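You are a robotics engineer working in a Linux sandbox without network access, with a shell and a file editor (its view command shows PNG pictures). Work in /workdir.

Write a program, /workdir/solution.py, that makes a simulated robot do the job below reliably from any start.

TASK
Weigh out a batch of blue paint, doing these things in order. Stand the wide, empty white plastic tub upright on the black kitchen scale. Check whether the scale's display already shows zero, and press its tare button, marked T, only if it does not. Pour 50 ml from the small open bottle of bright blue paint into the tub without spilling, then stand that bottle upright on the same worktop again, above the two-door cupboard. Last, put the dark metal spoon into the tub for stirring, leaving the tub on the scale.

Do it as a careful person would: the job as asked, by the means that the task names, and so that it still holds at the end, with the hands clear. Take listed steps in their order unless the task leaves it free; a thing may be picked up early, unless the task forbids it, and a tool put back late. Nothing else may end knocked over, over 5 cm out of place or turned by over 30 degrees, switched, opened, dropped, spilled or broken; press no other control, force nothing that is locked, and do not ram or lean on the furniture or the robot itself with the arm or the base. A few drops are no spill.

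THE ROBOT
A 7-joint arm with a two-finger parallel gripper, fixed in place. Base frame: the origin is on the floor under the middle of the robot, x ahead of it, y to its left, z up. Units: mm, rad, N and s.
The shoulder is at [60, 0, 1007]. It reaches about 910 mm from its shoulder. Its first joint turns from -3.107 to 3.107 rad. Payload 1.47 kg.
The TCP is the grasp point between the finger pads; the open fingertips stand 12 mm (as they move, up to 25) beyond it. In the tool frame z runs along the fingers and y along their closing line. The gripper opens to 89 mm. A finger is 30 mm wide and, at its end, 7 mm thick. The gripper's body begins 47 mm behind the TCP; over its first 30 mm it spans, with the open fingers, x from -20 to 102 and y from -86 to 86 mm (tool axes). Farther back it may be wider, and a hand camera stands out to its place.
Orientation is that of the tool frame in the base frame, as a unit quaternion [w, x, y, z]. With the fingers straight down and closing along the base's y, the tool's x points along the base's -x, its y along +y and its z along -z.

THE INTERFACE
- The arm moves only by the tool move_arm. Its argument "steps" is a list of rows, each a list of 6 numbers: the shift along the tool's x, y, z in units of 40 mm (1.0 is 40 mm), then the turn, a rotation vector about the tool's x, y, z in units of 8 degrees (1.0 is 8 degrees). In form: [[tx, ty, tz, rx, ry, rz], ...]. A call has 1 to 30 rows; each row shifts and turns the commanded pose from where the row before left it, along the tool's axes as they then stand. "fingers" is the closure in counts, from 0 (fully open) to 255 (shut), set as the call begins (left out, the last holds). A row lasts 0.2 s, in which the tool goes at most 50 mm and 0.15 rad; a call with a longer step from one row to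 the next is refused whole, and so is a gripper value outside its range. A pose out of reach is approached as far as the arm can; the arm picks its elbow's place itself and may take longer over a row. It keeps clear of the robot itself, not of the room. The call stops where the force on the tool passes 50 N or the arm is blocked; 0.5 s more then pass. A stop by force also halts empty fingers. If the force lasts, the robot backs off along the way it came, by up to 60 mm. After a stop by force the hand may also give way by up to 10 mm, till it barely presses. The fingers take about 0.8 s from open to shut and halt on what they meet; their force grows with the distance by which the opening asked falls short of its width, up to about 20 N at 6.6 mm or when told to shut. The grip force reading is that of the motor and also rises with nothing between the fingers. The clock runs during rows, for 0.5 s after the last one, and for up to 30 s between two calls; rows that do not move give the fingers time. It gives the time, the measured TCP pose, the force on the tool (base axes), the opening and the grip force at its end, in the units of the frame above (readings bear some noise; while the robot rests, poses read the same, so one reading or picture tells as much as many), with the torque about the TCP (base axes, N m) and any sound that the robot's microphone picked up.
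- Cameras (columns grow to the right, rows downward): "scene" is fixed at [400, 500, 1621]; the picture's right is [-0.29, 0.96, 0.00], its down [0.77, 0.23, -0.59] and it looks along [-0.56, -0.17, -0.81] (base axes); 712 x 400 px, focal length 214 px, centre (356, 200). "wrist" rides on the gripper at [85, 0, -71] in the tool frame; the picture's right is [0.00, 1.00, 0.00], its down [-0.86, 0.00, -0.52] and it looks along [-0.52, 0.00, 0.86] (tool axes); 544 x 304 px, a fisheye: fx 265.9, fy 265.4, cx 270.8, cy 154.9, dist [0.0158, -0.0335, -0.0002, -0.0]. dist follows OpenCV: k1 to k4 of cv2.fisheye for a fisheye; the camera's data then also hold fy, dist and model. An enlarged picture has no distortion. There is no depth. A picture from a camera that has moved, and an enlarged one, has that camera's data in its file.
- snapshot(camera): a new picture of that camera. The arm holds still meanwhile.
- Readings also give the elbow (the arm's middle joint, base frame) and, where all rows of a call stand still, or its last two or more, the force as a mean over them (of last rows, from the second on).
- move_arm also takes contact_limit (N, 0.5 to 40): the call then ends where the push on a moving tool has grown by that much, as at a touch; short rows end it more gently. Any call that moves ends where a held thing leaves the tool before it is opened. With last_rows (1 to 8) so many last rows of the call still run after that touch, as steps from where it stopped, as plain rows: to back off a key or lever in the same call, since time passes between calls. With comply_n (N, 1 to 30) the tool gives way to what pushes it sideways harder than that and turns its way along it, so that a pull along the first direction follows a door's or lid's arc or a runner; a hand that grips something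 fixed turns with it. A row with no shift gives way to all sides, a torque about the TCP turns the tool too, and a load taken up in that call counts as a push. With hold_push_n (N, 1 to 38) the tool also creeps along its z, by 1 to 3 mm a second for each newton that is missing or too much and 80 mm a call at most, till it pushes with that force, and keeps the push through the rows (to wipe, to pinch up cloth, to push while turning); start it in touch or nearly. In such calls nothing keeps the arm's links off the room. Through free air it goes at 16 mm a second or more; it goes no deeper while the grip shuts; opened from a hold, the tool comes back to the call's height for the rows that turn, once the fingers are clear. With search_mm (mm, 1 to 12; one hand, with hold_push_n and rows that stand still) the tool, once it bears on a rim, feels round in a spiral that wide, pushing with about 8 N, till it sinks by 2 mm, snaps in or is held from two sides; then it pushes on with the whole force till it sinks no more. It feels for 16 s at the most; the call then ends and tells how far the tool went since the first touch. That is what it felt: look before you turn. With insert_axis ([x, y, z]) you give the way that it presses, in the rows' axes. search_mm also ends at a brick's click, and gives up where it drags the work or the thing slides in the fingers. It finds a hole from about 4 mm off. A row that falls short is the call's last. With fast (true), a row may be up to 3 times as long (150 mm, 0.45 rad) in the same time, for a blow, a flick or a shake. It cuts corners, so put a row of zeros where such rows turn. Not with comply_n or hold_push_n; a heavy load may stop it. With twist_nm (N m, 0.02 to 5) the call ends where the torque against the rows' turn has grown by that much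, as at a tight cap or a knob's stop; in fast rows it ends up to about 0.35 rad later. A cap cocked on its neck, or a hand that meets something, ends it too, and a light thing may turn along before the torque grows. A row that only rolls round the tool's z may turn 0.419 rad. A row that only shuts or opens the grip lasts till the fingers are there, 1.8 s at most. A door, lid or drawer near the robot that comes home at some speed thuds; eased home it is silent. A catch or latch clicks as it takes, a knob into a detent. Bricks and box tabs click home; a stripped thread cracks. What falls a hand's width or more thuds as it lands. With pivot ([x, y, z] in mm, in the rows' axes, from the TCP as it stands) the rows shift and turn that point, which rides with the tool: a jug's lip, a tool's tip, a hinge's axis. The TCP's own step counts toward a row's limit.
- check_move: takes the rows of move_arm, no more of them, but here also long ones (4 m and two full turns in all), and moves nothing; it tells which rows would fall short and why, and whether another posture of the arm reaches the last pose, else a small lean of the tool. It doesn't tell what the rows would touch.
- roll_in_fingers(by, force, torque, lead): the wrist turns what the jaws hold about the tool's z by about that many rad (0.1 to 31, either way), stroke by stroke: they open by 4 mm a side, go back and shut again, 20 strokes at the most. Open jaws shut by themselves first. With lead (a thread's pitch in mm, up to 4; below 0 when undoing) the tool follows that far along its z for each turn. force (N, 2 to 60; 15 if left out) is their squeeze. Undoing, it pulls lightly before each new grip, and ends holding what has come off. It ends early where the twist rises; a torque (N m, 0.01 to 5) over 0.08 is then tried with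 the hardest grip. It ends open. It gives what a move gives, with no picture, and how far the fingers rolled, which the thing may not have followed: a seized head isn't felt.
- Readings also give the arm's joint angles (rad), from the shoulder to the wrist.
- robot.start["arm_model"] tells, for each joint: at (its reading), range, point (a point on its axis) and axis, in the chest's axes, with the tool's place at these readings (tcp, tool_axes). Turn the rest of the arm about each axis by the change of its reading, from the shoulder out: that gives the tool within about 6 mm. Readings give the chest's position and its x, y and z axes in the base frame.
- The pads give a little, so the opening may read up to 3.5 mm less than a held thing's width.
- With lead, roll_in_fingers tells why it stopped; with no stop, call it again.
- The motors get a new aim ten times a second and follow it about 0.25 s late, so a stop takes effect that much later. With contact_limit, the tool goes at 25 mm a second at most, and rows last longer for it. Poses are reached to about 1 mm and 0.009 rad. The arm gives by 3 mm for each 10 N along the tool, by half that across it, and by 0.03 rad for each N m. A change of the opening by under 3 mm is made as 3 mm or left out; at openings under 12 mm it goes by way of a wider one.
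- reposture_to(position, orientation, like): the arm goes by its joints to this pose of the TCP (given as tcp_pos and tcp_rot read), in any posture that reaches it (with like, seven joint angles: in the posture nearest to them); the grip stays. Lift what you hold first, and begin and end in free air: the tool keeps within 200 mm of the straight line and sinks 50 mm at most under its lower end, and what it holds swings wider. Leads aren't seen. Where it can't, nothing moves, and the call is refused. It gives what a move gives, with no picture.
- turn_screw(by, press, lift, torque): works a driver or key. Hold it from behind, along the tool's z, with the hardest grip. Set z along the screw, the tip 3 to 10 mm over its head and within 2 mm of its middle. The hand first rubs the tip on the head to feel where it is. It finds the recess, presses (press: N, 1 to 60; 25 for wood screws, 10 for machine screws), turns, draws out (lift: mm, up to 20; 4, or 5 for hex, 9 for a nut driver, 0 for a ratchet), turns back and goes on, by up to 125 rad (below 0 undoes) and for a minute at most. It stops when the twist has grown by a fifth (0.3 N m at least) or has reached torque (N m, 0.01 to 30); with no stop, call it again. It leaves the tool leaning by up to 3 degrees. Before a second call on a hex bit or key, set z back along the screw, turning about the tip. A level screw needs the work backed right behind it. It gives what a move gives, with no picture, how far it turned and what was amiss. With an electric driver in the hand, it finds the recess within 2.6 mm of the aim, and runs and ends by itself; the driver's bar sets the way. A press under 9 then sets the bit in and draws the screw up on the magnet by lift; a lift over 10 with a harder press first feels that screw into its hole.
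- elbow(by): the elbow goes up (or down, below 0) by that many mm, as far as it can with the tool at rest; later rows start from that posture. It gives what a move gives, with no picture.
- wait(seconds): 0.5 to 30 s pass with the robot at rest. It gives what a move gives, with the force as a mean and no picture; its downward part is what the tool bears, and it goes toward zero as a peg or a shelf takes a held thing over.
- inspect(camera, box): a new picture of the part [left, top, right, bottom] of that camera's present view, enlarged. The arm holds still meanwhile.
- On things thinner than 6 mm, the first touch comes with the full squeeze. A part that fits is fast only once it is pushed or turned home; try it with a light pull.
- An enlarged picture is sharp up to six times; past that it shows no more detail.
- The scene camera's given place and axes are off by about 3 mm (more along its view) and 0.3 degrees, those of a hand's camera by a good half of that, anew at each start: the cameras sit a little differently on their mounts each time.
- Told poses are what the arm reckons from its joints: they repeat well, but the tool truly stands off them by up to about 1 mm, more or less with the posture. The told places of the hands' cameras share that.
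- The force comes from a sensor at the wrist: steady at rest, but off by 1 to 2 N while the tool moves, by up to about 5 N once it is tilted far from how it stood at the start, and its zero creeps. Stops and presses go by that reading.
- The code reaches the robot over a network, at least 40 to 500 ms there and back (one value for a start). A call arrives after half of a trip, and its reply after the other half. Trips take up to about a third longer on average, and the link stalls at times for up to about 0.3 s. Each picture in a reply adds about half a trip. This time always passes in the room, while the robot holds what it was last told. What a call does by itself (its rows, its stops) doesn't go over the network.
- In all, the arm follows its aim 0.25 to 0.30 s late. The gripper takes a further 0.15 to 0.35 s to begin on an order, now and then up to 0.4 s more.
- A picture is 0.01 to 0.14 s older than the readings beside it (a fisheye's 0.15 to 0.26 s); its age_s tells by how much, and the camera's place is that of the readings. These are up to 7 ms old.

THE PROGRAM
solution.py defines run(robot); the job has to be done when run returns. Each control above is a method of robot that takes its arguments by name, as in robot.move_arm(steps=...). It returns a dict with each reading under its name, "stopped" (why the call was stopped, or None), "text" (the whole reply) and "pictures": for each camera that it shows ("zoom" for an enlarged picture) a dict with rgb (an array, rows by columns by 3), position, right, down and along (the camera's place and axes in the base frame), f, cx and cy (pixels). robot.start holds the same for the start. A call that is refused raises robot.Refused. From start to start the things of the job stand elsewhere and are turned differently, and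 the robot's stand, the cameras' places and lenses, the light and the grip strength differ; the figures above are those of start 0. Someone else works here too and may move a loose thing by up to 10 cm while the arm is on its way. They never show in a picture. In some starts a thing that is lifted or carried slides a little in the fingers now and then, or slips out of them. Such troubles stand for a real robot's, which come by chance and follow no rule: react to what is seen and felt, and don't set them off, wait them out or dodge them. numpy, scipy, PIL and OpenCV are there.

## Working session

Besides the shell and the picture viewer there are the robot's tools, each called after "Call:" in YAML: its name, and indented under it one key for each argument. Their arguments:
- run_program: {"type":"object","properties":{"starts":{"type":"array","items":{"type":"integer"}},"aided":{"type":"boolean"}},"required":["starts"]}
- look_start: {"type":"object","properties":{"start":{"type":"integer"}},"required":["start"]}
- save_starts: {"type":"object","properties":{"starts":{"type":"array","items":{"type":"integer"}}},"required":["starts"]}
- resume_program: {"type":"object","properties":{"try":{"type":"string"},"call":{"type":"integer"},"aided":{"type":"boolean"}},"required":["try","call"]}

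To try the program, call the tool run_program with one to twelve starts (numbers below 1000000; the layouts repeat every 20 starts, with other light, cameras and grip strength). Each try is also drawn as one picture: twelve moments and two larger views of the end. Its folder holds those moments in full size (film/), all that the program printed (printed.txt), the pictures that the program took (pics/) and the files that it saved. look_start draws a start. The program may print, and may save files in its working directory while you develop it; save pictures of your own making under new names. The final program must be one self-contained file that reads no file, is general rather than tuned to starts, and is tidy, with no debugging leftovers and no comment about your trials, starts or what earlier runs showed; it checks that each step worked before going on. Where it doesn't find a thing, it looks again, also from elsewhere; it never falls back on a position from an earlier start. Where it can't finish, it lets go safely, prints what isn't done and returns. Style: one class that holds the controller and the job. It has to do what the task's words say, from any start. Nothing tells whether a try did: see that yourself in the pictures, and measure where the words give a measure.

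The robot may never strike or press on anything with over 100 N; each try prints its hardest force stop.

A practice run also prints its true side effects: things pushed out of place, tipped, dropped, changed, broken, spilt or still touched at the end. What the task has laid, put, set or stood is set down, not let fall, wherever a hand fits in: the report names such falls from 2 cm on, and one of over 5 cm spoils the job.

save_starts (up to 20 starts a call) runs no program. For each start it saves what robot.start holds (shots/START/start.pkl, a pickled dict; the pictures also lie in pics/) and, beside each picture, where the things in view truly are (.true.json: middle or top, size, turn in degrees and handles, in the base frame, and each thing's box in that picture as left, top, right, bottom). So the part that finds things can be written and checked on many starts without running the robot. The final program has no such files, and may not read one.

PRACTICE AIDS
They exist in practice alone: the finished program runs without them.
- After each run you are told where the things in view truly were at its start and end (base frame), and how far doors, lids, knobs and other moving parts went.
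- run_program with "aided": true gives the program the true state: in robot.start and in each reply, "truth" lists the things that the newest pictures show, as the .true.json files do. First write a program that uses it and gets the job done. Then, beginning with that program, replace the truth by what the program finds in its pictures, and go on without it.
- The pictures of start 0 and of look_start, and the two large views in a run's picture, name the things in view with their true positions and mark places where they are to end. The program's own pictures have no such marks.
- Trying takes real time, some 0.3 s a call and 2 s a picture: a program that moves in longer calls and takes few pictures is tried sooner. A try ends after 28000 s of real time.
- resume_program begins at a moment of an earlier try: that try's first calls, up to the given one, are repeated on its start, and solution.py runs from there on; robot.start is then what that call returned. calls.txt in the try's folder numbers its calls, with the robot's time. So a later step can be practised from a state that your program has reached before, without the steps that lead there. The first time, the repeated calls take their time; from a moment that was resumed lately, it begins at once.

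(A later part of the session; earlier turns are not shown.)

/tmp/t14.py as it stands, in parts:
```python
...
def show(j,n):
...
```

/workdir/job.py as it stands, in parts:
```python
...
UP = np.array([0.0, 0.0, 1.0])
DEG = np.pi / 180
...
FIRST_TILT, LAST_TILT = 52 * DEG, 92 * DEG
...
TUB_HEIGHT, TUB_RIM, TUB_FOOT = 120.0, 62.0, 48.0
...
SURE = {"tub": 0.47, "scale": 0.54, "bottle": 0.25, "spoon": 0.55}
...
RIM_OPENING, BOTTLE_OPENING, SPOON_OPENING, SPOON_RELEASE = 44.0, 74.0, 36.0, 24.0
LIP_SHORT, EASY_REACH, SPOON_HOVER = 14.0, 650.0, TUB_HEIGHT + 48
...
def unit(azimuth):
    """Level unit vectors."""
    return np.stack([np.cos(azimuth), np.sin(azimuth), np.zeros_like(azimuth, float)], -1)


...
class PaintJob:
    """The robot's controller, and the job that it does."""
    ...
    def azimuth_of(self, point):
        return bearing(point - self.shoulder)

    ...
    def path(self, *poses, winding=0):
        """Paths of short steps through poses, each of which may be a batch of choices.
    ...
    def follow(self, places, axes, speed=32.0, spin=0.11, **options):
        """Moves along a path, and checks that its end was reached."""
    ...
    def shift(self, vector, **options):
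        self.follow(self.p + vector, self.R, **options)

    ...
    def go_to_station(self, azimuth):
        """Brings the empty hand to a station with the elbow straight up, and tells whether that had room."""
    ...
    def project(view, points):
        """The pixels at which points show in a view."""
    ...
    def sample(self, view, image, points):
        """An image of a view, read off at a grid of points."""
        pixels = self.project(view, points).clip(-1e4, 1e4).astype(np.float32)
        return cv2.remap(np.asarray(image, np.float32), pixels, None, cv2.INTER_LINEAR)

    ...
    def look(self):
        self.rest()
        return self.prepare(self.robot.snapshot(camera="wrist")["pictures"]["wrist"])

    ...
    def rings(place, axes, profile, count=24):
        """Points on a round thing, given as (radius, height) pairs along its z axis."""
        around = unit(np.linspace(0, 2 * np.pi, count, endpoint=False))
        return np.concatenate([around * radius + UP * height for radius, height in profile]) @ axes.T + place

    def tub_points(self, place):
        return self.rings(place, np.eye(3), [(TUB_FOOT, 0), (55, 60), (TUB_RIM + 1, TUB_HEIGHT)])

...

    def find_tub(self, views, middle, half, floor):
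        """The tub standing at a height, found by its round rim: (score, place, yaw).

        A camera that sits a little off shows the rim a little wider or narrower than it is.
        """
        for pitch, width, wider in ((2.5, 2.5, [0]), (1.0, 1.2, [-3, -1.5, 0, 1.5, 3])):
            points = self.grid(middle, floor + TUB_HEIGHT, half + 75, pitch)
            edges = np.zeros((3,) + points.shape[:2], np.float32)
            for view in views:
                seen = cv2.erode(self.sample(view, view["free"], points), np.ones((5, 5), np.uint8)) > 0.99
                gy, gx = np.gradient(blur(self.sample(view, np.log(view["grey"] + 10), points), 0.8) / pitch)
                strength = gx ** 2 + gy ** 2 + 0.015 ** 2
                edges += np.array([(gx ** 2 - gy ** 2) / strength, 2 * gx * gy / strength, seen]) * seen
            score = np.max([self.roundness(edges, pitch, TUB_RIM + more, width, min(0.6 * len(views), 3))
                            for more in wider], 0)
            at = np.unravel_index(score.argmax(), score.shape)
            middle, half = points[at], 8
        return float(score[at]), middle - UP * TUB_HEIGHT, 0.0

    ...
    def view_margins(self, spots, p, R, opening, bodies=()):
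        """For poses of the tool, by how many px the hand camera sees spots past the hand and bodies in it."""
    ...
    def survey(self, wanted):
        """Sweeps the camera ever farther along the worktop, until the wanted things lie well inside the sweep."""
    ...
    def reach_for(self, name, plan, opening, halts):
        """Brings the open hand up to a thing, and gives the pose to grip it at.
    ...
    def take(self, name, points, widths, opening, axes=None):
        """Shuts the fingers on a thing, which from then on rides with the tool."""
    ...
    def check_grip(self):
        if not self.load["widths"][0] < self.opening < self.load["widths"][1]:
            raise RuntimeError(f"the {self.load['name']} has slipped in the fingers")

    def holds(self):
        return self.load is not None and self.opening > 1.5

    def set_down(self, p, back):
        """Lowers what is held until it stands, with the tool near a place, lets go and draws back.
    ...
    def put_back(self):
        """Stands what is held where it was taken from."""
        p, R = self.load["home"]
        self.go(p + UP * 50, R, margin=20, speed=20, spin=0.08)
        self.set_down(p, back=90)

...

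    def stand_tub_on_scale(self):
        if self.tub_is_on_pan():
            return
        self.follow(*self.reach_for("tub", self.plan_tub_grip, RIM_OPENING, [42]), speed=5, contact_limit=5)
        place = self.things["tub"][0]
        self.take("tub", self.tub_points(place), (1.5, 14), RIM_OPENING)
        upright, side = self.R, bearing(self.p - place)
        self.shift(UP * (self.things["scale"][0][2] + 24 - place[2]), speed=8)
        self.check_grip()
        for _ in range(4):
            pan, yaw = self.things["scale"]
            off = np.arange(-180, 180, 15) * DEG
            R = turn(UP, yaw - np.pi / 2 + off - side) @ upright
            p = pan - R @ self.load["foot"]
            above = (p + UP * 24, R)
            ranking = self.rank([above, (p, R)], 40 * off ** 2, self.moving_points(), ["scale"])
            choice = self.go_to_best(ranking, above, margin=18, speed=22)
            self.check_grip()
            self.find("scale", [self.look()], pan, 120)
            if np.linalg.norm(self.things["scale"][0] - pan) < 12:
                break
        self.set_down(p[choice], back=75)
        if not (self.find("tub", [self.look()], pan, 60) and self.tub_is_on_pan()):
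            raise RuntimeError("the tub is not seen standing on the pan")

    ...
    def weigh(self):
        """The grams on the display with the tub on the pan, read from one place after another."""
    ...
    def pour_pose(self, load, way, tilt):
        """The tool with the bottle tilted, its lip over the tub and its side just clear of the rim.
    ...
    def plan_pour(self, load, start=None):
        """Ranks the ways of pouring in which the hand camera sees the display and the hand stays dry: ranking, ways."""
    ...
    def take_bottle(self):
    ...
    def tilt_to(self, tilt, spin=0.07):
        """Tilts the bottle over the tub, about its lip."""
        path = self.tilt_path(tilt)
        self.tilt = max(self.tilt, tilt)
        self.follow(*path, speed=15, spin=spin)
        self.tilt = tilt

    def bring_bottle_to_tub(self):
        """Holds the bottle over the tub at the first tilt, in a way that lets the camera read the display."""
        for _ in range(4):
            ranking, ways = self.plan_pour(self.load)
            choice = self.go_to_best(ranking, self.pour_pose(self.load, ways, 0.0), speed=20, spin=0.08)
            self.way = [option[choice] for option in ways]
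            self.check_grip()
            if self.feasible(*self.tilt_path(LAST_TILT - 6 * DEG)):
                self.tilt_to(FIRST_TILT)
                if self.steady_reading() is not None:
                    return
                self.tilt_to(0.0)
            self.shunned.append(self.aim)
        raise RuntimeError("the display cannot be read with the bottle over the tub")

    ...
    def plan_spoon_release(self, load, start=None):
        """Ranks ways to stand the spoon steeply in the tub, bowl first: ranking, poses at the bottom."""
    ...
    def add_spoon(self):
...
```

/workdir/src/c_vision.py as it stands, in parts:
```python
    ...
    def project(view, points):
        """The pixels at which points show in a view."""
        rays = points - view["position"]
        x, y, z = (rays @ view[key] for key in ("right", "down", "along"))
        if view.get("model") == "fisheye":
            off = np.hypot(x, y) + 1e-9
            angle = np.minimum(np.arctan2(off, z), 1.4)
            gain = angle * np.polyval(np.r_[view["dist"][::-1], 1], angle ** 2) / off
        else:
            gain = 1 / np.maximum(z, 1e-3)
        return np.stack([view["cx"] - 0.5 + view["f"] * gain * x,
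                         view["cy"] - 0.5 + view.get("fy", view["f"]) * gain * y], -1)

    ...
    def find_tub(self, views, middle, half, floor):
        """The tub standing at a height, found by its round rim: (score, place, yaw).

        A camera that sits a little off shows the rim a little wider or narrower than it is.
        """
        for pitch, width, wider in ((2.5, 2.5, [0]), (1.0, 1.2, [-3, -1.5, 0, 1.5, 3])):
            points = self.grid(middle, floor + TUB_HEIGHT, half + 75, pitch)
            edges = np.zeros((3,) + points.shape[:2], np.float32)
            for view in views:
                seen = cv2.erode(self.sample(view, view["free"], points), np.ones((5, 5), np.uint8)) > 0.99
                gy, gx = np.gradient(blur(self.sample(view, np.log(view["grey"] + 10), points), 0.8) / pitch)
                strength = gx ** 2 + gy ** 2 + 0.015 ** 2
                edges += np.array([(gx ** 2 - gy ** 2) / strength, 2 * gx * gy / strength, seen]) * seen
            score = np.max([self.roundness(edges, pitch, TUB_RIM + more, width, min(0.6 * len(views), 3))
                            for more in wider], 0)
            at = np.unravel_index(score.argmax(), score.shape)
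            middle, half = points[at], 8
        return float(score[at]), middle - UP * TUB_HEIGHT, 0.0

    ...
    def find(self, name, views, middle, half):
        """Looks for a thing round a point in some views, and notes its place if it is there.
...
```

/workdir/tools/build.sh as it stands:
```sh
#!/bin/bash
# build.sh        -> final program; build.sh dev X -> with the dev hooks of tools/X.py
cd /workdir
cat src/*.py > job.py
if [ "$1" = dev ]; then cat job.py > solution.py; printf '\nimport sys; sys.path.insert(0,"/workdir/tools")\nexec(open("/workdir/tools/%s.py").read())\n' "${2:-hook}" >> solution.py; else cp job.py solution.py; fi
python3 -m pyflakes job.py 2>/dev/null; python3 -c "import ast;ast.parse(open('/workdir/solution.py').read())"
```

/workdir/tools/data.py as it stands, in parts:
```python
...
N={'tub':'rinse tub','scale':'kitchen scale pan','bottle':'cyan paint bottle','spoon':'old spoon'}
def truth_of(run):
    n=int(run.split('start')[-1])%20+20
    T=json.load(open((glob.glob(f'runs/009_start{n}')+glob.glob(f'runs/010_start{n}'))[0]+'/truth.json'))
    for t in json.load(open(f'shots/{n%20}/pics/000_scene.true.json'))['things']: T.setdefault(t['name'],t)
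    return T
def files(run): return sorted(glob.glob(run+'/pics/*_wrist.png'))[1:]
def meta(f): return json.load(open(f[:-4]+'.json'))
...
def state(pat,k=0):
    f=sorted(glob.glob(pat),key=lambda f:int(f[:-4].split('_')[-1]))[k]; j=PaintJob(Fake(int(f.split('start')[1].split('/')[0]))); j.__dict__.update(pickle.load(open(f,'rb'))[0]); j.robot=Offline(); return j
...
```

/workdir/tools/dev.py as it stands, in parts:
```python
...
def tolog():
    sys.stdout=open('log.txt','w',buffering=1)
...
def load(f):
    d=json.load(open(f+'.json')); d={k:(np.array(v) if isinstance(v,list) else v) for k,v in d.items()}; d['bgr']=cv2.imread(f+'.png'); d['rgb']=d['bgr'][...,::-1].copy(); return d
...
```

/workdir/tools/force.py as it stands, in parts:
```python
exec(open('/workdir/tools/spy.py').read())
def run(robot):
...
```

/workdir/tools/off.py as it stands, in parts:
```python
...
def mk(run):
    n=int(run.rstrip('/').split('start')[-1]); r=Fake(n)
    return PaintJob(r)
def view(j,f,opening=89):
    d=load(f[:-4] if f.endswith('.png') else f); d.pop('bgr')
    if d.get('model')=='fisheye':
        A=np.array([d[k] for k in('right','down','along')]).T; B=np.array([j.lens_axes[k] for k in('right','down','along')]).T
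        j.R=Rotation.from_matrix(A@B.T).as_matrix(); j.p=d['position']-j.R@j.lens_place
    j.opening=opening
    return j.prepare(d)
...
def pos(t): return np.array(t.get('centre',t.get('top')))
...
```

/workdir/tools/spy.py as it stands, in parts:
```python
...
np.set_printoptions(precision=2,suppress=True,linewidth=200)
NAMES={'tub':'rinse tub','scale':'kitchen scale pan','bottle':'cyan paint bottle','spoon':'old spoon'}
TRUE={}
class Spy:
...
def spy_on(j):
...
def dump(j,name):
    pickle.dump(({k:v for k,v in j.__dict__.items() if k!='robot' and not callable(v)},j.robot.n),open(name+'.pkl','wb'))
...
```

View /workdir/view/a.png

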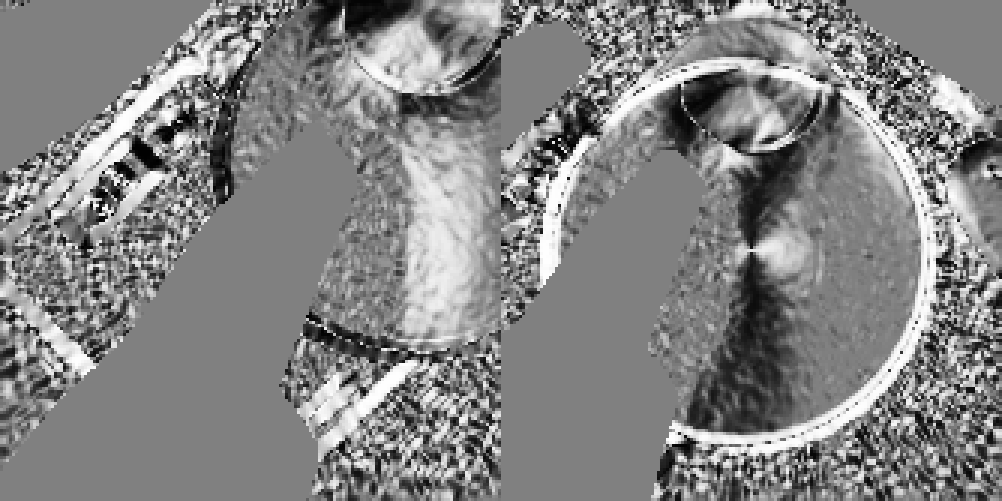

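```bash
cd /workdir && python3 - <<'EOF'
p='src/c_vision.py'; s=open(p).read()
a='''        for pitch, width, wider in ((2.5, 2.5, [0]), (1.0, 1.2, [-3, -1.5, 0, 1.5, 3])):
'''
b='''        coarse, fine = (2.5, 2.5, [0]), (1.0, 1.2, [-3, -1.5, 0, 1.5, 3])
        for pitch, width, wider in [coarse, fine] if len(views) > 1 else [fine]:
'''
assert s.count(a)==1; open(p,'w').write(s.replace(a,b))
EOF
tools/build.sh; cat > /tmp/v5.py <<'EOF'
from data import *
for run in sorted(glob.glob('runs/024_*')+glob.glob('runs/021_*')+glob.glob('runs/020_*')):
    j=mk(run); T=truth_of(run); tub=pos(T[N['tub']]); pan=pos(T[N['scale']]); tub[2]=870; j.things['scale']=(pan,-45*DEG)
    line=run[5:]+' '; fs=[f for f in files(run) if meta(f)['position'][2]<1330]; t0=time.process_time(); n=0
    for f in fs:
        m=meta(f); eye=np.array(m['position'])
        near=[c for c in (tub,pan) if np.linalg.norm((eye-c)[:2])<150 and eye[2]>1080 and m['along'][2]<-0.75]
        if not near: continue
        c=min(near,key=lambda c:np.linalg.norm((eye-c)[:2])); v=[view(j,f,44)]; j.things.pop('tub',None); n+=1
        s=j.find('tub',v,c,120); line+='%.2f/%s '%(s+SURE['tub'],'%.0f'%np.linalg.norm(j.things['tub'][0]-c) if s else 'X')
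    print(line,' %.1fs'%((time.process_time()-t0)/max(n,1)),flush=True)
EOF
./py /tmp/v5.py
```

```text
020_start20 0.78/1 0.77/2 0.47/X 0.77/3 0.79/5 0.80/4 0.81/4 0.83/5 0.76/5   0.2s
020_start24 0.73/1 0.74/1 0.47/X 0.79/1 0.76/2 0.84/205 0.80/1 0.80/1 0.84/1 0.77/1   0.2s
020_start27 0.73/2 0.73/4 0.47/X 0.78/1 0.77/3 0.81/1 0.80/2 0.83/3 0.76/3   0.2s
020_start29 0.80/2 0.73/1 0.47/X 0.47/X 0.80/3 0.81/3 0.80/3 0.83/4 0.77/3   0.2s
020_start30 0.76/2 0.74/3 0.47/X 0.75/3 0.80/3 0.47/X 0.82/3 0.80/3 0.83/3 0.76/3   0.2s
020_start31 0.76/0 0.74/1 0.47/X 0.77/4 0.81/4 0.87/208 0.79/4 0.80/3 0.83/3 0.76/4   0.2s
020_start32 0.73/2 0.75/2 0.47/X 0.75/2 0.74/0 0.80/1 0.80/1 0.82/2 0.78/1   0.2s
020_start33 0.75/4 0.71/4 0.47/X 0.76/4 0.81/2 0.80/1 0.80/1 0.83/2 0.77/1   0.2s
020_start34 0.75/0 0.77/0 0.47/X 0.78/2 0.80/4 0.47/X 0.79/4 0.79/4 0.82/4 0.76/4   0.2s
020_start36 0.68/4 0.74/4 0.47/X 0.78/4 0.80/4 0.80/2 0.80/2 0.84/4 0.78/2   0.2s
020_start37 0.77/2 0.77/2 0.47/X 0.78/1 0.79/2 0.86/204 0.79/4 0.79/3 0.83/1 0.77/2   0.2s
020_start39 0.75/1 0.77/2 0.47/X 0.76/0 0.83/2 0.87/191 0.79/3 0.78/3 0.84/4 0.78/5   0.2s
021_start100 0.77/2 0.76/2 0.47/X 0.79/1 0.79/3 0.81/3 0.79/3 0.80/2 0.75/2   0.2s
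021_start101 0.79/2 0.75/2 0.47/X 0.74/3 0.47/X 0.47/X 0.47/X 0.47/X 0.47/X 0.47/X   0.2s
021_start102 0.78/1 0.72/1 0.47/X 0.75/3 0.47/X 0.47/X 0.47/X 0.47/X 0.47/X 0.47/X   0.2s
021_start103 0.66/88 0.56/87 0.47/X 0.81/88 0.47/X 0.78/5 0.82/5 0.79/3 0.80/3 0.84/6 0.77/6   0.2s
021_start104 0.72/0 0.74/1 0.47/X 0.75/3 0.78/3 0.81/3 0.80/2 0.81/2 0.80/4 0.80/3 0.77/3 0.81/3 0.81/3 0.78/3   0.2s
021_start105 0.72/2 0.75/2 0.47/X 0.78/3 0.83/3 0.81/2 0.81/2 0.82/3 0.78/5   0.2s
021_start106 0.76/3 0.77/3 0.47/X 0.79/1 0.81/3 0.80/2 0.81/2 0.82/2 0.78/2   0.2s
021_start107 0.73/1 0.72/1 0.47/X 0.74/202 0.81/4 0.81/203 0.81/4 0.82/4 0.81/4 0.78/5   0.2s
021_start109 0.75/2 0.73/2 0.47/X 0.78/3 0.80/2 0.79/3 0.78/2 0.81/1 0.77/2   0.2s
021_start110 0.75/2 0.72/3 0.47/X 0.77/7 0.82/9 0.82/11 0.82/11 0.83/9 0.77/12   0.2s
021_start111 0.74/1 0.74/1 0.47/X 0.78/6 0.81/7 0.85/211 0.79/6 0.79/6 0.81/7 0.73/6   0.2s
021_start112 0.73/1 0.70/2 0.47/X 0.77/3 0.79/2 0.81/2 0.80/2 0.82/4 0.78/7   0.2s
024_start113 0.75/1 0.78/2 0.47/X 0.77/4 0.83/7 0.83/6 0.81/6 0.84/7 0.77/7   0.2s
024_start114 0.85/59 0.75/61 0.78/60 0.47/X 0.78/4 0.82/1 0.81/4 0.81/4 0.83/1 0.75/1   0.2s
024_start115 0.74/2 0.73/2 0.47/X 0.73/3 0.83/3 0.47/X 0.82/3 0.83/3 0.84/3 0.75/4   0.2s
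024_start116 0.70/2 0.73/3 0.67/77 0.71/78 0.47/X 0.75/7 0.79/9 0.81/6 0.80/7 0.84/10 0.77/10   0.2s
024_start117 0.76/1 0.72/1 0.47/X 0.75/2 0.80/3 0.85/199 0.80/3 0.80/3 0.81/3 0.78/4   0.2s
024_start118 0.73/1 0.74/2 0.47/X 0.74/1 0.80/3 0.80/3 0.79/3 0.81/4 0.77/3   0.2s
024_start119 0.74/2 0.76/2 0.47/X 0.78/3 0.79/4 0.79/4 0.77/3 0.83/6 0.77/4   0.2s
024_start220 0.75/2 0.71/2 0.47/X 0.76/5 0.81/8 0.81/5 0.80/5 0.83/9 0.74/8   0.2s
024_start221 0.77/2 0.84/74 0.80/72 0.76/74 0.75/74 0.47/X 0.76/1 0.47/X 0.47/X 0.47/X 0.47/X 0.47/X 0.47/X   0.2s
024_start222 0.80/3 0.78/3 0.47/X 0.77/4 0.47/X 0.47/X 0.47/X 0.47/X 0.47/X 0.47/X   0.2s
024_start223 0.71/1 0.76/2 0.74/3 0.47/X 0.77/4 0.78/5 0.80/5 0.80/5 0.80/4 0.76/5   0.2s
024_start224 0.72/2 0.71/2 0.47/X 0.76/2 0.74/41 0.76/40 0.73/40 0.47/X 0.76/0 0.81/2 0.80/2 0.82/2 0.82/2 0.79/1   0.2s
```

```bash
cd /workdir && cp job.py job_026.py && cat > /tmp/x1.py <<'EOF'
from data import *
for r in sorted(glob.glob('runs/020_*')+glob.glob('runs/022_*')+glob.glob('runs/019_*')+glob.glob('runs/023_*')):
    if not glob.glob(r+'/bring_bottle*'): continue
    j=state(r+'/bring_bottle_to_tub_*.pkl'); j.shunned=[]
    rk,ways=j.plan_pour(j.load)
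    if not rk: print(r,'none'); continue
    way=[o[rk[0][1]] for o in ways]; rim=j.rings(j.things['tub'][0],np.eye(3),[(TUB_RIM,TUB_HEIGHT)],48); line=r[5:]+' side %4.0f '%(way[1]/DEG); anyv=np.zeros(48,bool)
    for t in (0,15,30,42,52):
        p,R=j.pour_pose(j.load,way,t*DEG); m=j.view_margins(rim,p[None],R[None],48,[j.load['points']])[0]>3; eye=p+R@j.lens_place; d=eye-rim.mean(0); anyv|=m
        line+='| %.2f h%3.0f l%3.0f '%(m.mean(),d[2],np.hypot(*d[:2]))
    line+='any %.2f'%anyv.mean()
    if glob.glob(r+'/stand_spoon*'):
        j=state(r+'/stand_spoon_in_tub_*.pkl'); j.shunned=[]; rk,(p,R)=j.plan_spoon_release(j.load)
        if rk: c=rk[0][1]; p=p[c]+UP*SPOON_HOVER; R=R[c]; m=j.view_margins(rim,p[None],R[None],j.opening,[j.load['points']])[0]>3; d=p+R@j.lens_place-rim.mean(0); line+='  SPOON %.2f h%3.0f l%3.0f'%(m.mean(),d[2],np.hypot(*d[:2]))
    print(line,flush=True)
EOF
./py /tmp/x1.py
```

```text
019_start21 side  -30 | 0.44 h 81 l136 | 0.62 h110 l152 | 0.44 h114 l160 | 0.38 h110 l160 | 0.31 h117 l156 any 0.77  SPOON 0.58 h255 l 49
019_start22 side  -30 | 0.42 h 82 l136 | 0.60 h110 l152 | 0.44 h114 l160 | 0.38 h111 l160 | 0.31 h117 l156 any 0.77  SPOON 0.60 h255 l 49
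019_start23 side  -30 | 0.46 h 81 l137 | 0.65 h110 l153 | 0.46 h114 l161 | 0.38 h111 l161 | 0.29 h117 l157 any 0.79  SPOON 0.40 h170 l102
019_start25 side  -30 | 0.46 h 82 l137 | 0.60 h111 l153 | 0.46 h115 l161 | 0.38 h111 l161 | 0.31 h118 l156 any 0.77  SPOON 0.42 h171 l100
019_start38 side   30 | 0.46 h 81 l137 | 0.65 h110 l153 | 0.46 h114 l161 | 0.35 h111 l161 | 0.29 h117 l156 any 0.79  SPOON 0.58 h255 l 52
020_start20 side  -30 | 0.50 h 82 l139 | 0.69 h111 l155 | 0.46 h116 l163 | 0.38 h112 l163 | 0.29 h119 l158 any 0.81  SPOON 0.60 h202 l104
020_start24 side   30 | 0.50 h 81 l140 | 0.69 h111 l156 | 0.44 h116 l164 | 0.38 h113 l164 | 0.31 h120 l159 any 0.81  SPOON 0.58 h256 l 51
020_start27 side  -30 | 0.46 h 81 l140 | 0.67 h111 l156 | 0.46 h115 l163 | 0.35 h112 l163 | 0.29 h119 l159 any 0.79  SPOON 0.58 h255 l 50
020_start29 side  -30 | 0.65 h 98 l148 | 0.65 h129 l160 | 0.42 h133 l163 | 0.31 h129 l160 | 0.25 h135 l152 any 0.77  SPOON 0.46 h178 l111
020_start30 side  -30 | 0.50 h 81 l140 | 0.67 h111 l156 | 0.44 h116 l164 | 0.38 h113 l164 | 0.29 h120 l159 any 0.79  SPOON 0.58 h255 l 51
020_start31 side  -30 | 0.50 h 81 l139 | 0.69 h110 l155 | 0.46 h115 l163 | 0.38 h112 l163 | 0.29 h119 l159 any 0.81  SPOON 0.58 h255 l 51
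020_start32 side   60 | 0.58 h 97 l138 | 0.79 h117 l148 | 0.69 h112 l154 | 0.56 h101 l155 | 0.35 h102 l153 any 0.85  SPOON 0.58 h255 l 50
020_start33 side  -30 | 0.50 h 81 l139 | 0.69 h110 l155 | 0.46 h115 l163 | 0.38 h112 l163 | 0.29 h119 l159 any 0.81  SPOON 0.58 h256 l 50
020_start34 side  -30 | 0.50 h 81 l139 | 0.67 h111 l155 | 0.44 h116 l163 | 0.38 h112 l163 | 0.29 h119 l158 any 0.79  SPOON 0.42 h171 l 97
020_start36 side  -30 | 0.48 h 82 l139 | 0.67 h111 l155 | 0.46 h116 l163 | 0.35 h112 l163 | 0.29 h119 l158 any 0.79  SPOON 0.42 h171 l102
020_start37 side  -30 | 0.48 h 81 l139 | 0.67 h111 l155 | 0.46 h115 l163 | 0.38 h112 l163 | 0.29 h119 l158 any 0.79  SPOON 0.40 h265 l 38
020_start39 side  -30 | 0.46 h 81 l140 | 0.67 h111 l156 | 0.46 h115 l164 | 0.38 h112 l163 | 0.29 h119 l159 any 0.79  SPOON 0.35 h265 l 40
022_start104 side  -30 | 0.50 h 80 l139 | 0.67 h110 l155 | 0.46 h114 l163 | 0.38 h111 l163 | 0.29 h118 l159 any 0.79  SPOON 0.58 h256 l 51
022_start21 side  -30 | 0.50 h 80 l139 | 0.67 h110 l155 | 0.44 h114 l163 | 0.40 h111 l163 | 0.29 h118 l159 any 0.79  SPOON 0.58 h255 l 49
022_start22 side  -30 | 0.50 h 81 l140 | 0.69 h111 l156 | 0.44 h116 l163 | 0.38 h112 l163 | 0.31 h119 l159 any 0.81  SPOON 0.58 h255 l 48
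022_start23 side  -30 | 0.60 h139 l146 | 0.54 h168 l147 | 0.42 h168 l142 | 0.31 h159 l132 | 0.27 h159 l121 any 0.75  SPOON 0.42 h171 l102
022_start25 side  -30 | 0.69 h163 l137 | 0.42 h190 l133 | 0.40 h185 l123 | 0.31 h172 l111 | 0.25 h168 l 98 any 0.69  SPOON 0.58 h201 l102
022_start27 side  -30 | 0.48 h 81 l139 | 0.67 h111 l156 | 0.46 h115 l163 | 0.35 h112 l163 | 0.29 h119 l159 any 0.79  SPOON 0.58 h255 l 50
022_start33 side  -30 | 0.46 h 81 l139 | 0.67 h111 l155 | 0.46 h115 l163 | 0.38 h112 l163 | 0.31 h119 l158 any 0.79  SPOON 0.58 h256 l 51
022_start35 side  -30 | 0.50 h 81 l139 | 0.69 h111 l155 | 0.44 h116 l163 | 0.38 h112 l163 | 0.31 h119 l158 any 0.81  SPOON 0.60 h255 l 51
023_start13 side  -30 | 0.50 h 81 l139 | 0.69 h110 l155 | 0.44 h115 l163 | 0.38 h112 l163 | 0.29 h119 l159 any 0.81  SPOON 0.08 h272 l 29
```

```bash
cd /workdir && rm -rf /tmp/src_bak5 && cp -r src /tmp/src_bak5 && python3 - <<'EOF'
def rep(a,b):
    global s
    assert s.count(a)==1,a
    s=s.replace(a,b)
p='src/c_vision.py'; s=open(p).read()
rep('''    def find_tub(self, views, middle, half, floor):
        """The tub standing at a height, found by its round rim: (score, place, yaw).
''','''    def find_tub(self, views, middle, half, floor, share=0.6):
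        """The tub standing at a height, found by its round rim, of which a share should show: (score, place, yaw).
''')
rep("min(0.6 * len(views), 3))","min(share * len(views), 3))")
open(p,'w').write(s)
p='src/d_job.py'; s=open(p).read()
rep('''    def stand_tub_on_scale(self):
''','''    def check_tub(self):
        """Makes sure that the tub has not been moved, if enough of its rim shows past what the hand holds."""
        view, (place, _) = self.look(), self.things["tub"]
        rim = self.rings(place, np.eye(3), [(TUB_RIM, TUB_HEIGHT)], 48)
        if self.sample(view, view["free"], rim[None]).mean() > 0.3:
            score, seen_at, _ = self.find_tub([view], place, 15, place[2], share=0.3)
            if score < SURE["tub"] or np.linalg.norm(seen_at - place) > 20:
                raise RuntimeError("the tub is no longer seen where it was")

    def stand_tub_on_scale(self):
''')
rep('''                self.tilt_to(FIRST_TILT)
''','''                self.tilt_to(15 * DEG)
                self.check_tub()
                self.tilt_to(FIRST_TILT)
''')
rep('''        self.check_grip()
        self.follow(p[choice] + UP * 45''','''        self.check_grip()
        self.check_tub()
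        self.follow(p[choice] + UP * 45''')
open(p,'w').write(s)
EOF
cat > tools/nopour.py <<'EOF'
exec(open('/workdir/tools/spy.py').read())
def run(robot):
    tolog(); j=PaintJob(Spy(robot)); spy_on(j); ct=j.check_tub; k=[0]
    def check_tub():
        v=j.look(); k[0]+=1; pickle.dump((v,j.things['tub'][0],TRUE.get('rinse tub')),open('chk_%s_%d.pkl'%(j.load['name'],k[0]),'wb'))
        try: ct(); print('CHECK_TUB ok')
        except RuntimeError as e: print('CHECK_TUB ALARM')
    j.check_tub=check_tub
    j.survey(["tub", "bottle", "scale", "spoon"]); j.stand_tub_on_scale(); j.paint=j.weigh()
    j.take_bottle(); j.bring_bottle_to_tub(); j.tilt_to(0.0); j.put_back(); j.go_to_station(j.azimuth_of(j.things['tub'][0])); j.weigh()
    j.add_spoon(); print('END t',j.robot.t)
EOF
tools/build.sh dev nopour; awk 'length>120' job.py
```

```text
(no output)
```

Call:
run_program:
  starts: [21,23,29,32,13,36,110,220]
  aided: true

```text
start 21: the program ran to its end; ended at 284 s after 155 calls; force stops 0; side effects: none; picture: runs/027_start21/film.png
truly, at the start (base frame, mm): rinse tub middle [202.0, 395.0, 930.0], turned 38.0 degrees; kitchen scale pan top [287.0, 615.0, 888.0], turned -45.0 degrees; kitchen scale tare button middle [252.0, 503.0, 889.0], slid to -0.0 (shut 0.0, open 2.0); cyan paint bottle middle [475.0, 102.0, 930.0], turned 103.0 degrees; paint cupboard worktop top [480.0, 450.0, 870.0], turned -45.0 degrees; old spoon middle [647.0, 108.0, 873.0], turned -83.0 degrees
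truly, at the end (base frame, mm): rinse tub middle [292.0, 619.0, 948.0], turned 37.0 degrees; kitchen scale pan top [287.0, 615.0, 888.0], turned -45.0 degrees; kitchen scale tare button middle [252.0, 503.0, 889.0], slid to -0.0 (shut 0.0, open 2.0); paint cupboard worktop top [480.0, 450.0, 870.0], turned -45.0 degrees; old spoon middle [300.0, 638.0, 951.0], turned 75.0 degrees; kitchen scale middle [274.0, 602.0, 879.0], turned -45.0 degrees; white nozzle cap middle [571.0, 518.0, 1053.0], turned -45.0 degrees; mixing cup middle [106.0, 799.0, 917.0], turned 45.0 degrees; mixing cup middle [-7.0, 742.0, 917.0], turned 45.0 degrees; white squeeze bottle middle [571.0, 518.0, 955.0], turned -45.0 degrees
truly, parts that move: kitchen scale tare button slides from 0 (shut) to 2 (open) mm: -0 at the start, -0 to -0 on the way, -0 at the end

start 23: the program ran to its end; ended at 248 s after 147 calls; force stops 0; side effects: none; picture: runs/027_start23/film.png
truly, at the start (base frame, mm): rinse tub middle [362.0, 402.0, 930.0], turned 159.0 degrees; kitchen scale pan top [251.0, 581.0, 888.0], turned -45.0 degrees; kitchen scale tare button middle [216.0, 468.0, 889.0], slid to -0.0 (shut 0.0, open 2.0); cyan paint bottle middle [255.0, 240.0, 930.0], turned 57.0 degrees; paint cupboard worktop top [445.0, 415.0, 870.0], turned -45.0 degrees; old spoon middle [517.0, 242.0, 873.0], turned -160.0 degrees; mixing cup middle [-42.0, 707.0, 917.0], turned 45.0 degrees; kitchen scale middle [238.0, 568.0, 879.0], turned -45.0 degrees
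truly, at the end (base frame, mm): rinse tub middle [251.0, 578.0, 948.0], turned 161.0 degrees; kitchen scale pan top [251.0, 581.0, 888.0], turned -45.0 degrees; kitchen scale tare button middle [216.0, 468.0, 889.0], slid to -0.0 (shut 0.0, open 2.0); cyan paint bottle middle [254.0, 241.0, 930.0], turned 60.0 degrees; paint cupboard worktop top [445.0, 415.0, 870.0], turned -45.0 degrees; old spoon middle [279.0, 583.0, 954.0], turned 15.0 degrees; kitchen scale middle [238.0, 568.0, 879.0], turned -45.0 degrees; mixing cup middle [-42.0, 707.0, 917.0], turned 45.0 degrees; mixing cup middle [71.0, 764.0, 917.0], turned 45.0 degrees; white nozzle cap middle [535.0, 483.0, 1053.0], turned -45.0 degrees; mixing cup middle [113.0, 891.0, 917.0], turned 45.0 degrees
truly, parts that move: kitchen scale tare button slides from 0 (shut) to 2 (open) mm: -0 at the start, -0 to -0 on the way, -0 at the end

start 29: the program ran to its end; ended at 295 s after 147 calls; force stops 0; side effects: none; picture: runs/027_start29/film.png
truly, at the start (base frame, mm): rinse tub middle [257.0, 369.0, 930.0], turned -123.0 degrees; kitchen scale pan top [217.0, 571.0, 888.0], turned -45.0 degrees; kitchen scale tare button middle [183.0, 458.0, 889.0], slid to -0.0 (shut 0.0, open 2.0); cyan paint bottle middle [363.0, 504.0, 930.0], turned -54.0 degrees; paint cupboard worktop top [445.0, 486.0, 870.0], turned -45.0 degrees; old spoon middle [495.0, 246.0, 873.0], turned -117.0 degrees
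truly, at the end (base frame, mm): rinse tub middle [214.0, 572.0, 948.0], turned -105.0 degrees; kitchen scale pan top [217.0, 571.0, 888.0], turned -45.0 degrees; kitchen scale tare button middle [183.0, 458.0, 889.0], slid to -0.0 (shut 0.0, open 2.0); cyan paint bottle middle [362.0, 503.0, 930.0], turned -58.0 degrees; paint cupboard worktop top [445.0, 486.0, 870.0], turned -45.0 degrees; old spoon middle [227.0, 580.0, 949.0], turned 15.0 degrees; kitchen scale middle [204.0, 558.0, 879.0], turned -45.0 degrees; mixing cup middle [-42.0, 778.0, 917.0], turned 45.0 degrees; mixing cup middle [71.0, 834.0, 917.0], turned 45.0 degrees; white nozzle tip middle [501.0, 473.0, 1077.0], turned -45.0 degrees; white nozzle cap middle [501.0, 473.0, 1053.0], turned -45.0 degrees
truly, parts that move: kitchen scale tare button slides from 0 (shut) to 2 (open) mm: -0 at the start, -0 to -0 on the way, -0 at the end

start 32: the program ran to its end; ended at 269 s after 162 calls; force stops 0; side effects: none; picture: runs/027_start32/film.png
truly, at the start (base frame, mm): rinse tub middle [412.0, -203.0, 930.0], turned -122.0 degrees; kitchen scale pan top [538.0, 17.0, 888.0], turned -90.0 degrees; kitchen scale tare button middle [434.0, -38.0, 889.0], slid to -0.0 (shut 0.0, open 2.0); cyan paint bottle middle [665.0, -178.0, 930.0], turned 17.0 degrees; paint cupboard worktop top [558.0, -21.0, 870.0], turned -90.0 degrees; old spoon middle [397.0, -409.0, 872.0], turned -118.0 degrees
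truly, at the end (base frame, mm): rinse tub middle [539.0, 14.0, 948.0], turned -124.0 degrees; kitchen scale pan top [538.0, 17.0, 888.0], turned -90.0 degrees; kitchen scale tare button middle [434.0, -38.0, 889.0], slid to -0.0 (shut 0.0, open 2.0); cyan paint bottle middle [666.0, -178.0, 930.0], turned 21.0 degrees; paint cupboard worktop top [558.0, -21.0, 870.0], turned -90.0 degrees; old spoon middle [553.0, 26.0, 950.0], turned 45.0 degrees; kitchen scale middle [520.0, 17.0, 879.0], turned -90.0 degrees; white nozzle cap middle [670.0, -253.0, 1053.0], turned -90.0 degrees; white squeeze bottle middle [670.0, -253.0, 955.0], turned -90.0 degrees; cyan bottle cap middle [600.0, -300.0, 885.0], turned 0.0 degrees
truly, parts that move: kitchen scale tare button slides from 0 (shut) to 2 (open) mm: -0 at the start, -0 to -0 on the way, -0 at the end

start 13: the program ran to its end; ended at 264 s after 148 calls; force stops 0; side effects: none; picture: runs/027_start13/film.png
truly, at the start (base frame, mm): rinse tub middle [381.0, 500.0, 930.0], turned -82.0 degrees; kitchen scale pan top [245.0, 658.0, 888.0], turned -45.0 degrees; kitchen scale tare button middle [210.0, 545.0, 889.0], slid to -0.0 (shut 0.0, open 2.0); cyan paint bottle middle [555.0, 419.0, 930.0], turned -60.0 degrees; paint cupboard worktop top [480.0, 450.0, 870.0], turned -45.0 degrees; old spoon middle [350.0, 269.0, 873.0], turned 54.0 degrees; kitchen scale middle [232.0, 645.0, 879.0], turned -45.0 degrees
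truly, at the end (base frame, mm): rinse tub middle [246.0, 655.0, 948.0], turned -83.0 degrees; kitchen scale pan top [245.0, 658.0, 888.0], turned -45.0 degrees; kitchen scale tare button middle [210.0, 545.0, 889.0], slid to -0.0 (shut 0.0, open 2.0); cyan paint bottle middle [556.0, 418.0, 930.0], turned -65.0 degrees; paint cupboard worktop top [480.0, 450.0, 870.0], turned -45.0 degrees; old spoon middle [245.0, 678.0, 952.0], turned 90.0 degrees; kitchen scale middle [232.0, 645.0, 879.0], turned -45.0 degrees; mixing cup middle [-7.0, 742.0, 917.0], turned 45.0 degrees; mixing cup middle [106.0, 799.0, 917.0], turned 45.0 degrees; white nozzle cap middle [529.0, 560.0, 1053.0], turned -45.0 degrees; white squeeze bottle middle [529.0, 560.0, 955.0], turned -45.0 degrees; mixing cup middle [149.0, 926.0, 917.0], turned 45.0 degrees
truly, parts that move: kitchen scale tare button slides from 0 (shut) to 2 (open) mm: -0 at the start, -0 to -0 on the way, -0 at the end

start 36: the program ran to its end; ended at 300 s after 183 calls; force stops 0; side effects: none; picture: runs/027_start36/film.png
truly, at the start (base frame, mm): rinse tub middle [389.0, 178.0, 930.0], turned 28.0 degrees; kitchen scale pan top [309.0, 522.0, 888.0], turned -45.0 degrees; kitchen scale tare button middle [274.0, 410.0, 889.0], slid to -0.0 (shut 0.0, open 2.0); cyan paint bottle middle [642.0, 129.0, 930.0], turned 10.0 degrees; paint cupboard worktop top [445.0, 415.0, 870.0], turned -45.0 degrees; old spoon middle [487.0, 318.0, 873.0], turned 132.0 degrees; white nozzle tip middle [593.0, 425.0, 1077.0], turned -45.0 degrees
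truly, at the end (base frame, mm): rinse tub middle [312.0, 521.0, 948.0], turned 26.0 degrees; kitchen scale pan top [309.0, 522.0, 888.0], turned -45.0 degrees; kitchen scale tare button middle [274.0, 410.0, 889.0], slid to -0.0 (shut 0.0, open 2.0); cyan paint bottle middle [643.0, 130.0, 930.0], turned 11.0 degrees; paint cupboard worktop top [445.0, 415.0, 870.0], turned -45.0 degrees; old spoon middle [302.0, 537.0, 950.0], turned 135.0 degrees; kitchen scale middle [296.0, 510.0, 879.0], turned -45.0 degrees; white nozzle cap middle [593.0, 425.0, 1053.0], turned -45.0 degrees; white squeeze bottle middle [593.0, 425.0, 955.0], turned -45.0 degrees
truly, parts that move: kitchen scale tare button slides from 0 (shut) to 2 (open) mm: -0 at the start, -0 to -0 on the way, -0 at the end

start 110: the program ran to its end; ended at 245 s after 151 calls; force stops 0; side effects: none; picture: runs/027_start110/film.png
truly, at the start (base frame, mm): rinse tub middle [316.0, 450.0, 930.0], turned -40.0 degrees; kitchen scale pan top [215.0, 687.0, 888.0], turned -45.0 degrees; kitchen scale tare button middle [180.0, 575.0, 889.0], slid to -0.0 (shut 0.0, open 2.0); cyan paint bottle middle [498.0, 221.0, 930.0], turned -159.0 degrees; paint cupboard worktop top [480.0, 450.0, 870.0], turned -45.0 degrees; old spoon middle [192.0, 358.0, 873.0], turned -38.0 degrees
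truly, at the end (base frame, mm): rinse tub middle [214.0, 695.0, 948.0], turned -23.0 degrees; kitchen scale pan top [215.0, 687.0, 888.0], turned -45.0 degrees; kitchen scale tare button middle [180.0, 575.0, 889.0], slid to -0.0 (shut 0.0, open 2.0); paint cupboard worktop top [480.0, 450.0, 870.0], turned -45.0 degrees; old spoon middle [221.0, 713.0, 951.0], turned 76.0 degrees; kitchen scale middle [202.0, 675.0, 879.0], turned -45.0 degrees; mixing cup middle [-7.0, 742.0, 917.0], turned 45.0 degrees; mixing cup middle [106.0, 799.0, 917.0], turned 45.0 degrees; white nozzle tip middle [499.0, 590.0, 1077.0], turned -45.0 degrees; white nozzle cap middle [499.0, 590.0, 1053.0], turned -45.0 degrees; white squeeze bottle middle [499.0, 590.0, 955.0], turned -45.0 degrees; mixing cup middle [148.0, 926.0, 917.0], turned 45.0 degrees
truly, parts that move: kitchen scale tare button slides from 0 (shut) to 2 (open) mm: -0 at the start, -0 to -0 on the way, -0 at the end

start 220: the program ran to its end; ended at 297 s after 155 calls; force stops 0; side effects: none; picture: runs/027_start220/film.png
truly, at the start (base frame, mm): rinse tub middle [296.0, 346.0, 930.0], turned -66.0 degrees; kitchen scale pan top [213.0, 619.0, 888.0], turned -45.0 degrees; kitchen scale tare button middle [178.0, 506.0, 889.0], slid to -0.0 (shut 0.0, open 2.0); cyan paint bottle middle [366.0, 462.0, 930.0], turned -11.0 degrees; paint cupboard worktop top [480.0, 380.0, 870.0], turned -45.0 degrees; old spoon middle [548.0, 85.0, 873.0], turned -106.0 degrees; kitchen scale middle [200.0, 606.0, 879.0], turned -45.0 degrees; white nozzle cap middle [497.0, 521.0, 1053.0], turned -45.0 degrees
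truly, at the end (base frame, mm): rinse tub middle [212.0, 625.0, 948.0], turned -37.0 degrees; kitchen scale pan top [213.0, 619.0, 888.0], turned -45.0 degrees; kitchen scale tare button middle [178.0, 506.0, 889.0], slid to -0.0 (shut 0.0, open 2.0); cyan paint bottle middle [366.0, 462.0, 930.0], turned -10.0 degrees; paint cupboard worktop top [480.0, 380.0, 870.0], turned -45.0 degrees; old spoon middle [209.0, 647.0, 953.0], turned 105.0 degrees; mixing cup middle [-7.0, 672.0, 917.0], turned 45.0 degrees; kitchen scale middle [200.0, 606.0, 879.0], turned -45.0 degrees; mixing cup middle [106.0, 728.0, 917.0], turned 45.0 degrees; mixing cup middle [149.0, 856.0, 917.0], turned 45.0 degrees; white nozzle cap middle [497.0, 521.0, 1053.0], turned -45.0 degrees
truly, parts that move: kitchen scale tare button slides from 0 (shut) to 2 (open) mm: -0 at the start, -0 to -0 on the way, -0 at the end
```

```bash
cd /workdir && tools/build.sh && grep -c "CHECK_TUB ok" runs/027_*/log.txt | tr '\n' ' '; grep -H "ALARM\|TROUBLE" runs/027_*/log.txt; cat > /tmp/x2.py <<'EOF'
from data import *
ims=[]
for f in sorted(glob.glob('runs/027_*/chk_*.pkl')):
    j=mk(os.path.dirname(f)); v,place,t=pickle.load(open(f,'rb')); true=np.array(t['centre'])
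    def chk(place):
        rim=j.rings(place,np.eye(3),[(TUB_RIM,TUB_HEIGHT)],48); vis=j.sample(v,v['free'],rim[None]).mean()
        s,p,_=j.find_tub([v],place,15,place[2],share=0.3); return vis,s,np.linalg.norm(p-place)
    vis,s,d=chk(place); missed=[]
    for r in (28,40,60,100):
        res=[chk(place+unit(a)*r) for a in np.arange(0,360,30)*DEG]
        missed.append('%d:%d/%d'%(r,sum(a>0.3 and b>=SURE['tub'] and c<=20 for a,b,c in res),sum(a<=0.3 for a,b,c in res)))
    print(f[9:],'vis %.2f score %.2f off %.1f noted-true %.1f'%(vis,s,d,np.linalg.norm((place-true)[:2])),'missed/blind',*missed,flush=True)
    a=v['rgb'][...,::-1]*(0.6+0.8*v['free'][...,None]); a=a.copy()
    for q in j.project(v,j.rings(place,np.eye(3),[(TUB_RIM,TUB_HEIGHT)],36)): cv2.circle(a,tuple(int(x) for x in q),2,(0,0,255),-1)
    ims.append(cv2.resize(a,(306,171)))
show('a',ims,4)
EOF
./py /tmp/x2.py
```

```text
runs/027_start110/log.txt:2 runs/027_start13/log.txt:2 runs/027_start21/log.txt:2 runs/027_start220/log.txt:2 runs/027_start23/log.txt:2 runs/027_start29/log.txt:2 runs/027_start32/log.txt:2 runs/027_start36/log.txt:2 start110/chk_bottle_1.pkl vis 0.70 score 0.70 off 6.7 noted-true 3.4 missed/blind 28:0/0 40:0/0 60:0/0 100:0/1
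start110/chk_spoon_2.pkl vis 0.65 score 0.71 off 1.0 noted-true 3.4 missed/blind 28:0/0 40:0/2 60:0/2 100:0/2
start13/chk_bottle_1.pkl vis 0.69 score 0.71 off 8.9 noted-true 2.6 missed/blind 28:1/0 40:0/0 60:0/0 100:0/1
start13/chk_spoon_2.pkl vis 0.65 score 0.79 off 2.0 noted-true 2.6 missed/blind 28:0/0 40:0/3 60:0/3 100:0/1
start21/chk_bottle_1.pkl vis 0.69 score 0.70 off 5.8 noted-true 3.5 missed/blind 28:0/0 40:0/0 60:0/1 100:0/1
start21/chk_spoon_2.pkl vis 0.67 score 0.71 off 1.4 noted-true 3.5 missed/blind 28:0/0 40:0/2 60:0/2 100:0/2
start220/chk_bottle_1.pkl vis 0.69 score 0.67 off 4.2 noted-true 4.4 missed/blind 28:0/0 40:0/0 60:0/1 100:0/1
start220/chk_spoon_2.pkl vis 0.48 score 0.65 off 5.1 noted-true 4.4 missed/blind 28:0/0 40:0/2 60:0/0 100:0/2
start23/chk_bottle_1.pkl vis 0.69 score 0.67 off 3.2 noted-true 2.0 missed/blind 28:0/0 40:0/0 60:0/0 100:0/1
start23/chk_spoon_2.pkl vis 0.43 score 0.72 off 2.2 noted-true 2.0 missed/blind 28:0/0 40:0/2 60:0/2 100:0/4
start29/chk_bottle_1.pkl vis 0.69 score 0.68 off 2.8 noted-true 2.5 missed/blind 28:0/0 40:0/0 60:0/0 100:0/1
start29/chk_spoon_2.pkl vis 0.46 score 0.72 off 3.6 noted-true 2.5 missed/blind 28:0/0 40:0/0 60:0/0 100:0/2
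start32/chk_bottle_1.pkl vis 0.67 score 0.75 off 1.0 noted-true 1.1 missed/blind 28:0/0 40:0/0 60:0/0 100:0/1
start32/chk_spoon_2.pkl vis 0.65 score 0.75 off 2.2 noted-true 2.1 missed/blind 28:0/0 40:0/1 60:0/2 100:0/2
start36/chk_bottle_1.pkl vis 0.69 score 0.70 off 3.6 noted-true 1.3 missed/blind 28:0/0 40:0/0 60:0/1 100:0/1
start36/chk_spoon_2.pkl vis 0.42 score 0.78 off 3.6 noted-true 2.3 missed/blind 28:0/0 40:0/3 60:0/2 100:0/4
```

View /workdir/view/a.png

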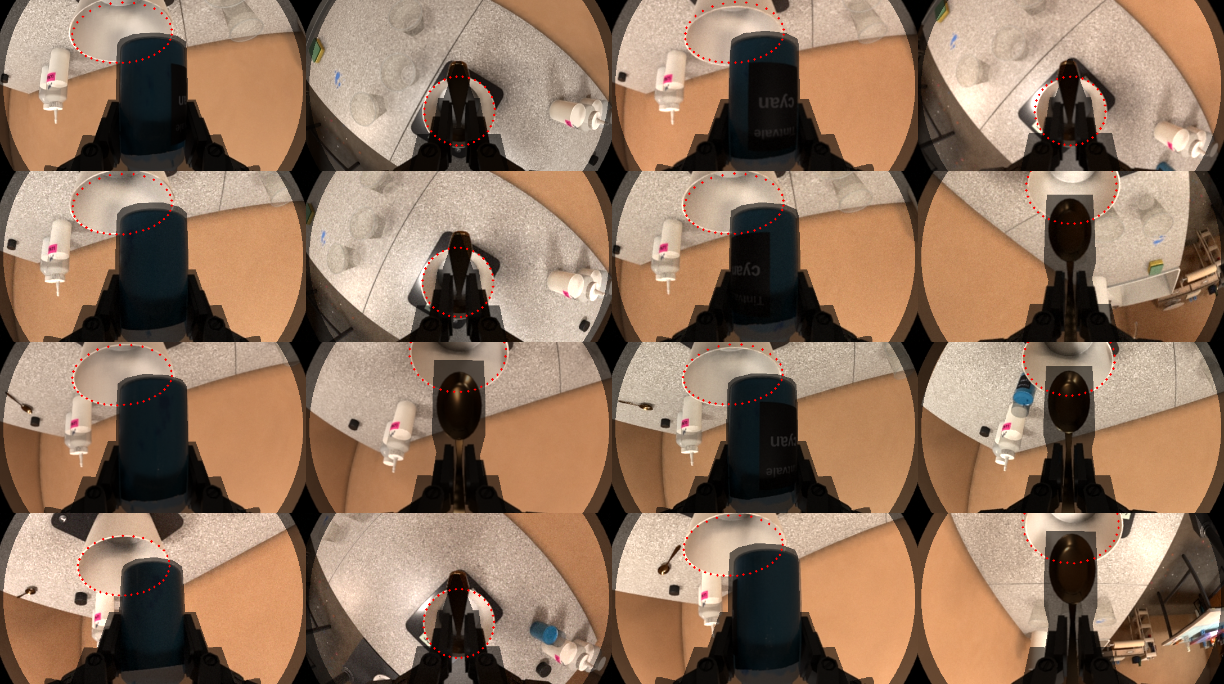

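```bash
cd /workdir && cat > tools/shove.py <<'EOF'
exec(open('/workdir/tools/spy.py').read())
def run(robot):
    tolog(); j=PaintJob(Spy(robot)); spy_on(j); done=set(); rng=np.random.default_rng(int(abs(j.p[0])*10))
    def shove():
        saved=j.things['tub']; j.go_to_station(j.azimuth_of(saved[0]))
        j.follow(*j.reach_for("tub", j.plan_tub_grip, RIM_OPENING, [42]), speed=5, contact_limit=5)
        j.take("tub", j.tub_points(j.things['tub'][0]), (1.5, 14), RIM_OPENING); p=j.p+unit(np.float64(rng.uniform(0,6.28)))*38
        j.shift(UP*15,speed=8); j.set_down(p,back=75); print('SHOVED',j.things['tub'][0]-saved[0]); j.go_to_station(j.azimuth_of(saved[0])); j.things['tub']=saved
    for m in ('take_bottle','take_spoon'):
        def w(_f=getattr(j,m),_m=m):
            if _m not in done: done.add(_m); shove()
            return _f()
        setattr(j,m,w)
    j.run(); print('END t',j.robot.t)
EOF
tools/build.sh dev shove
```

```text
(no output)
```

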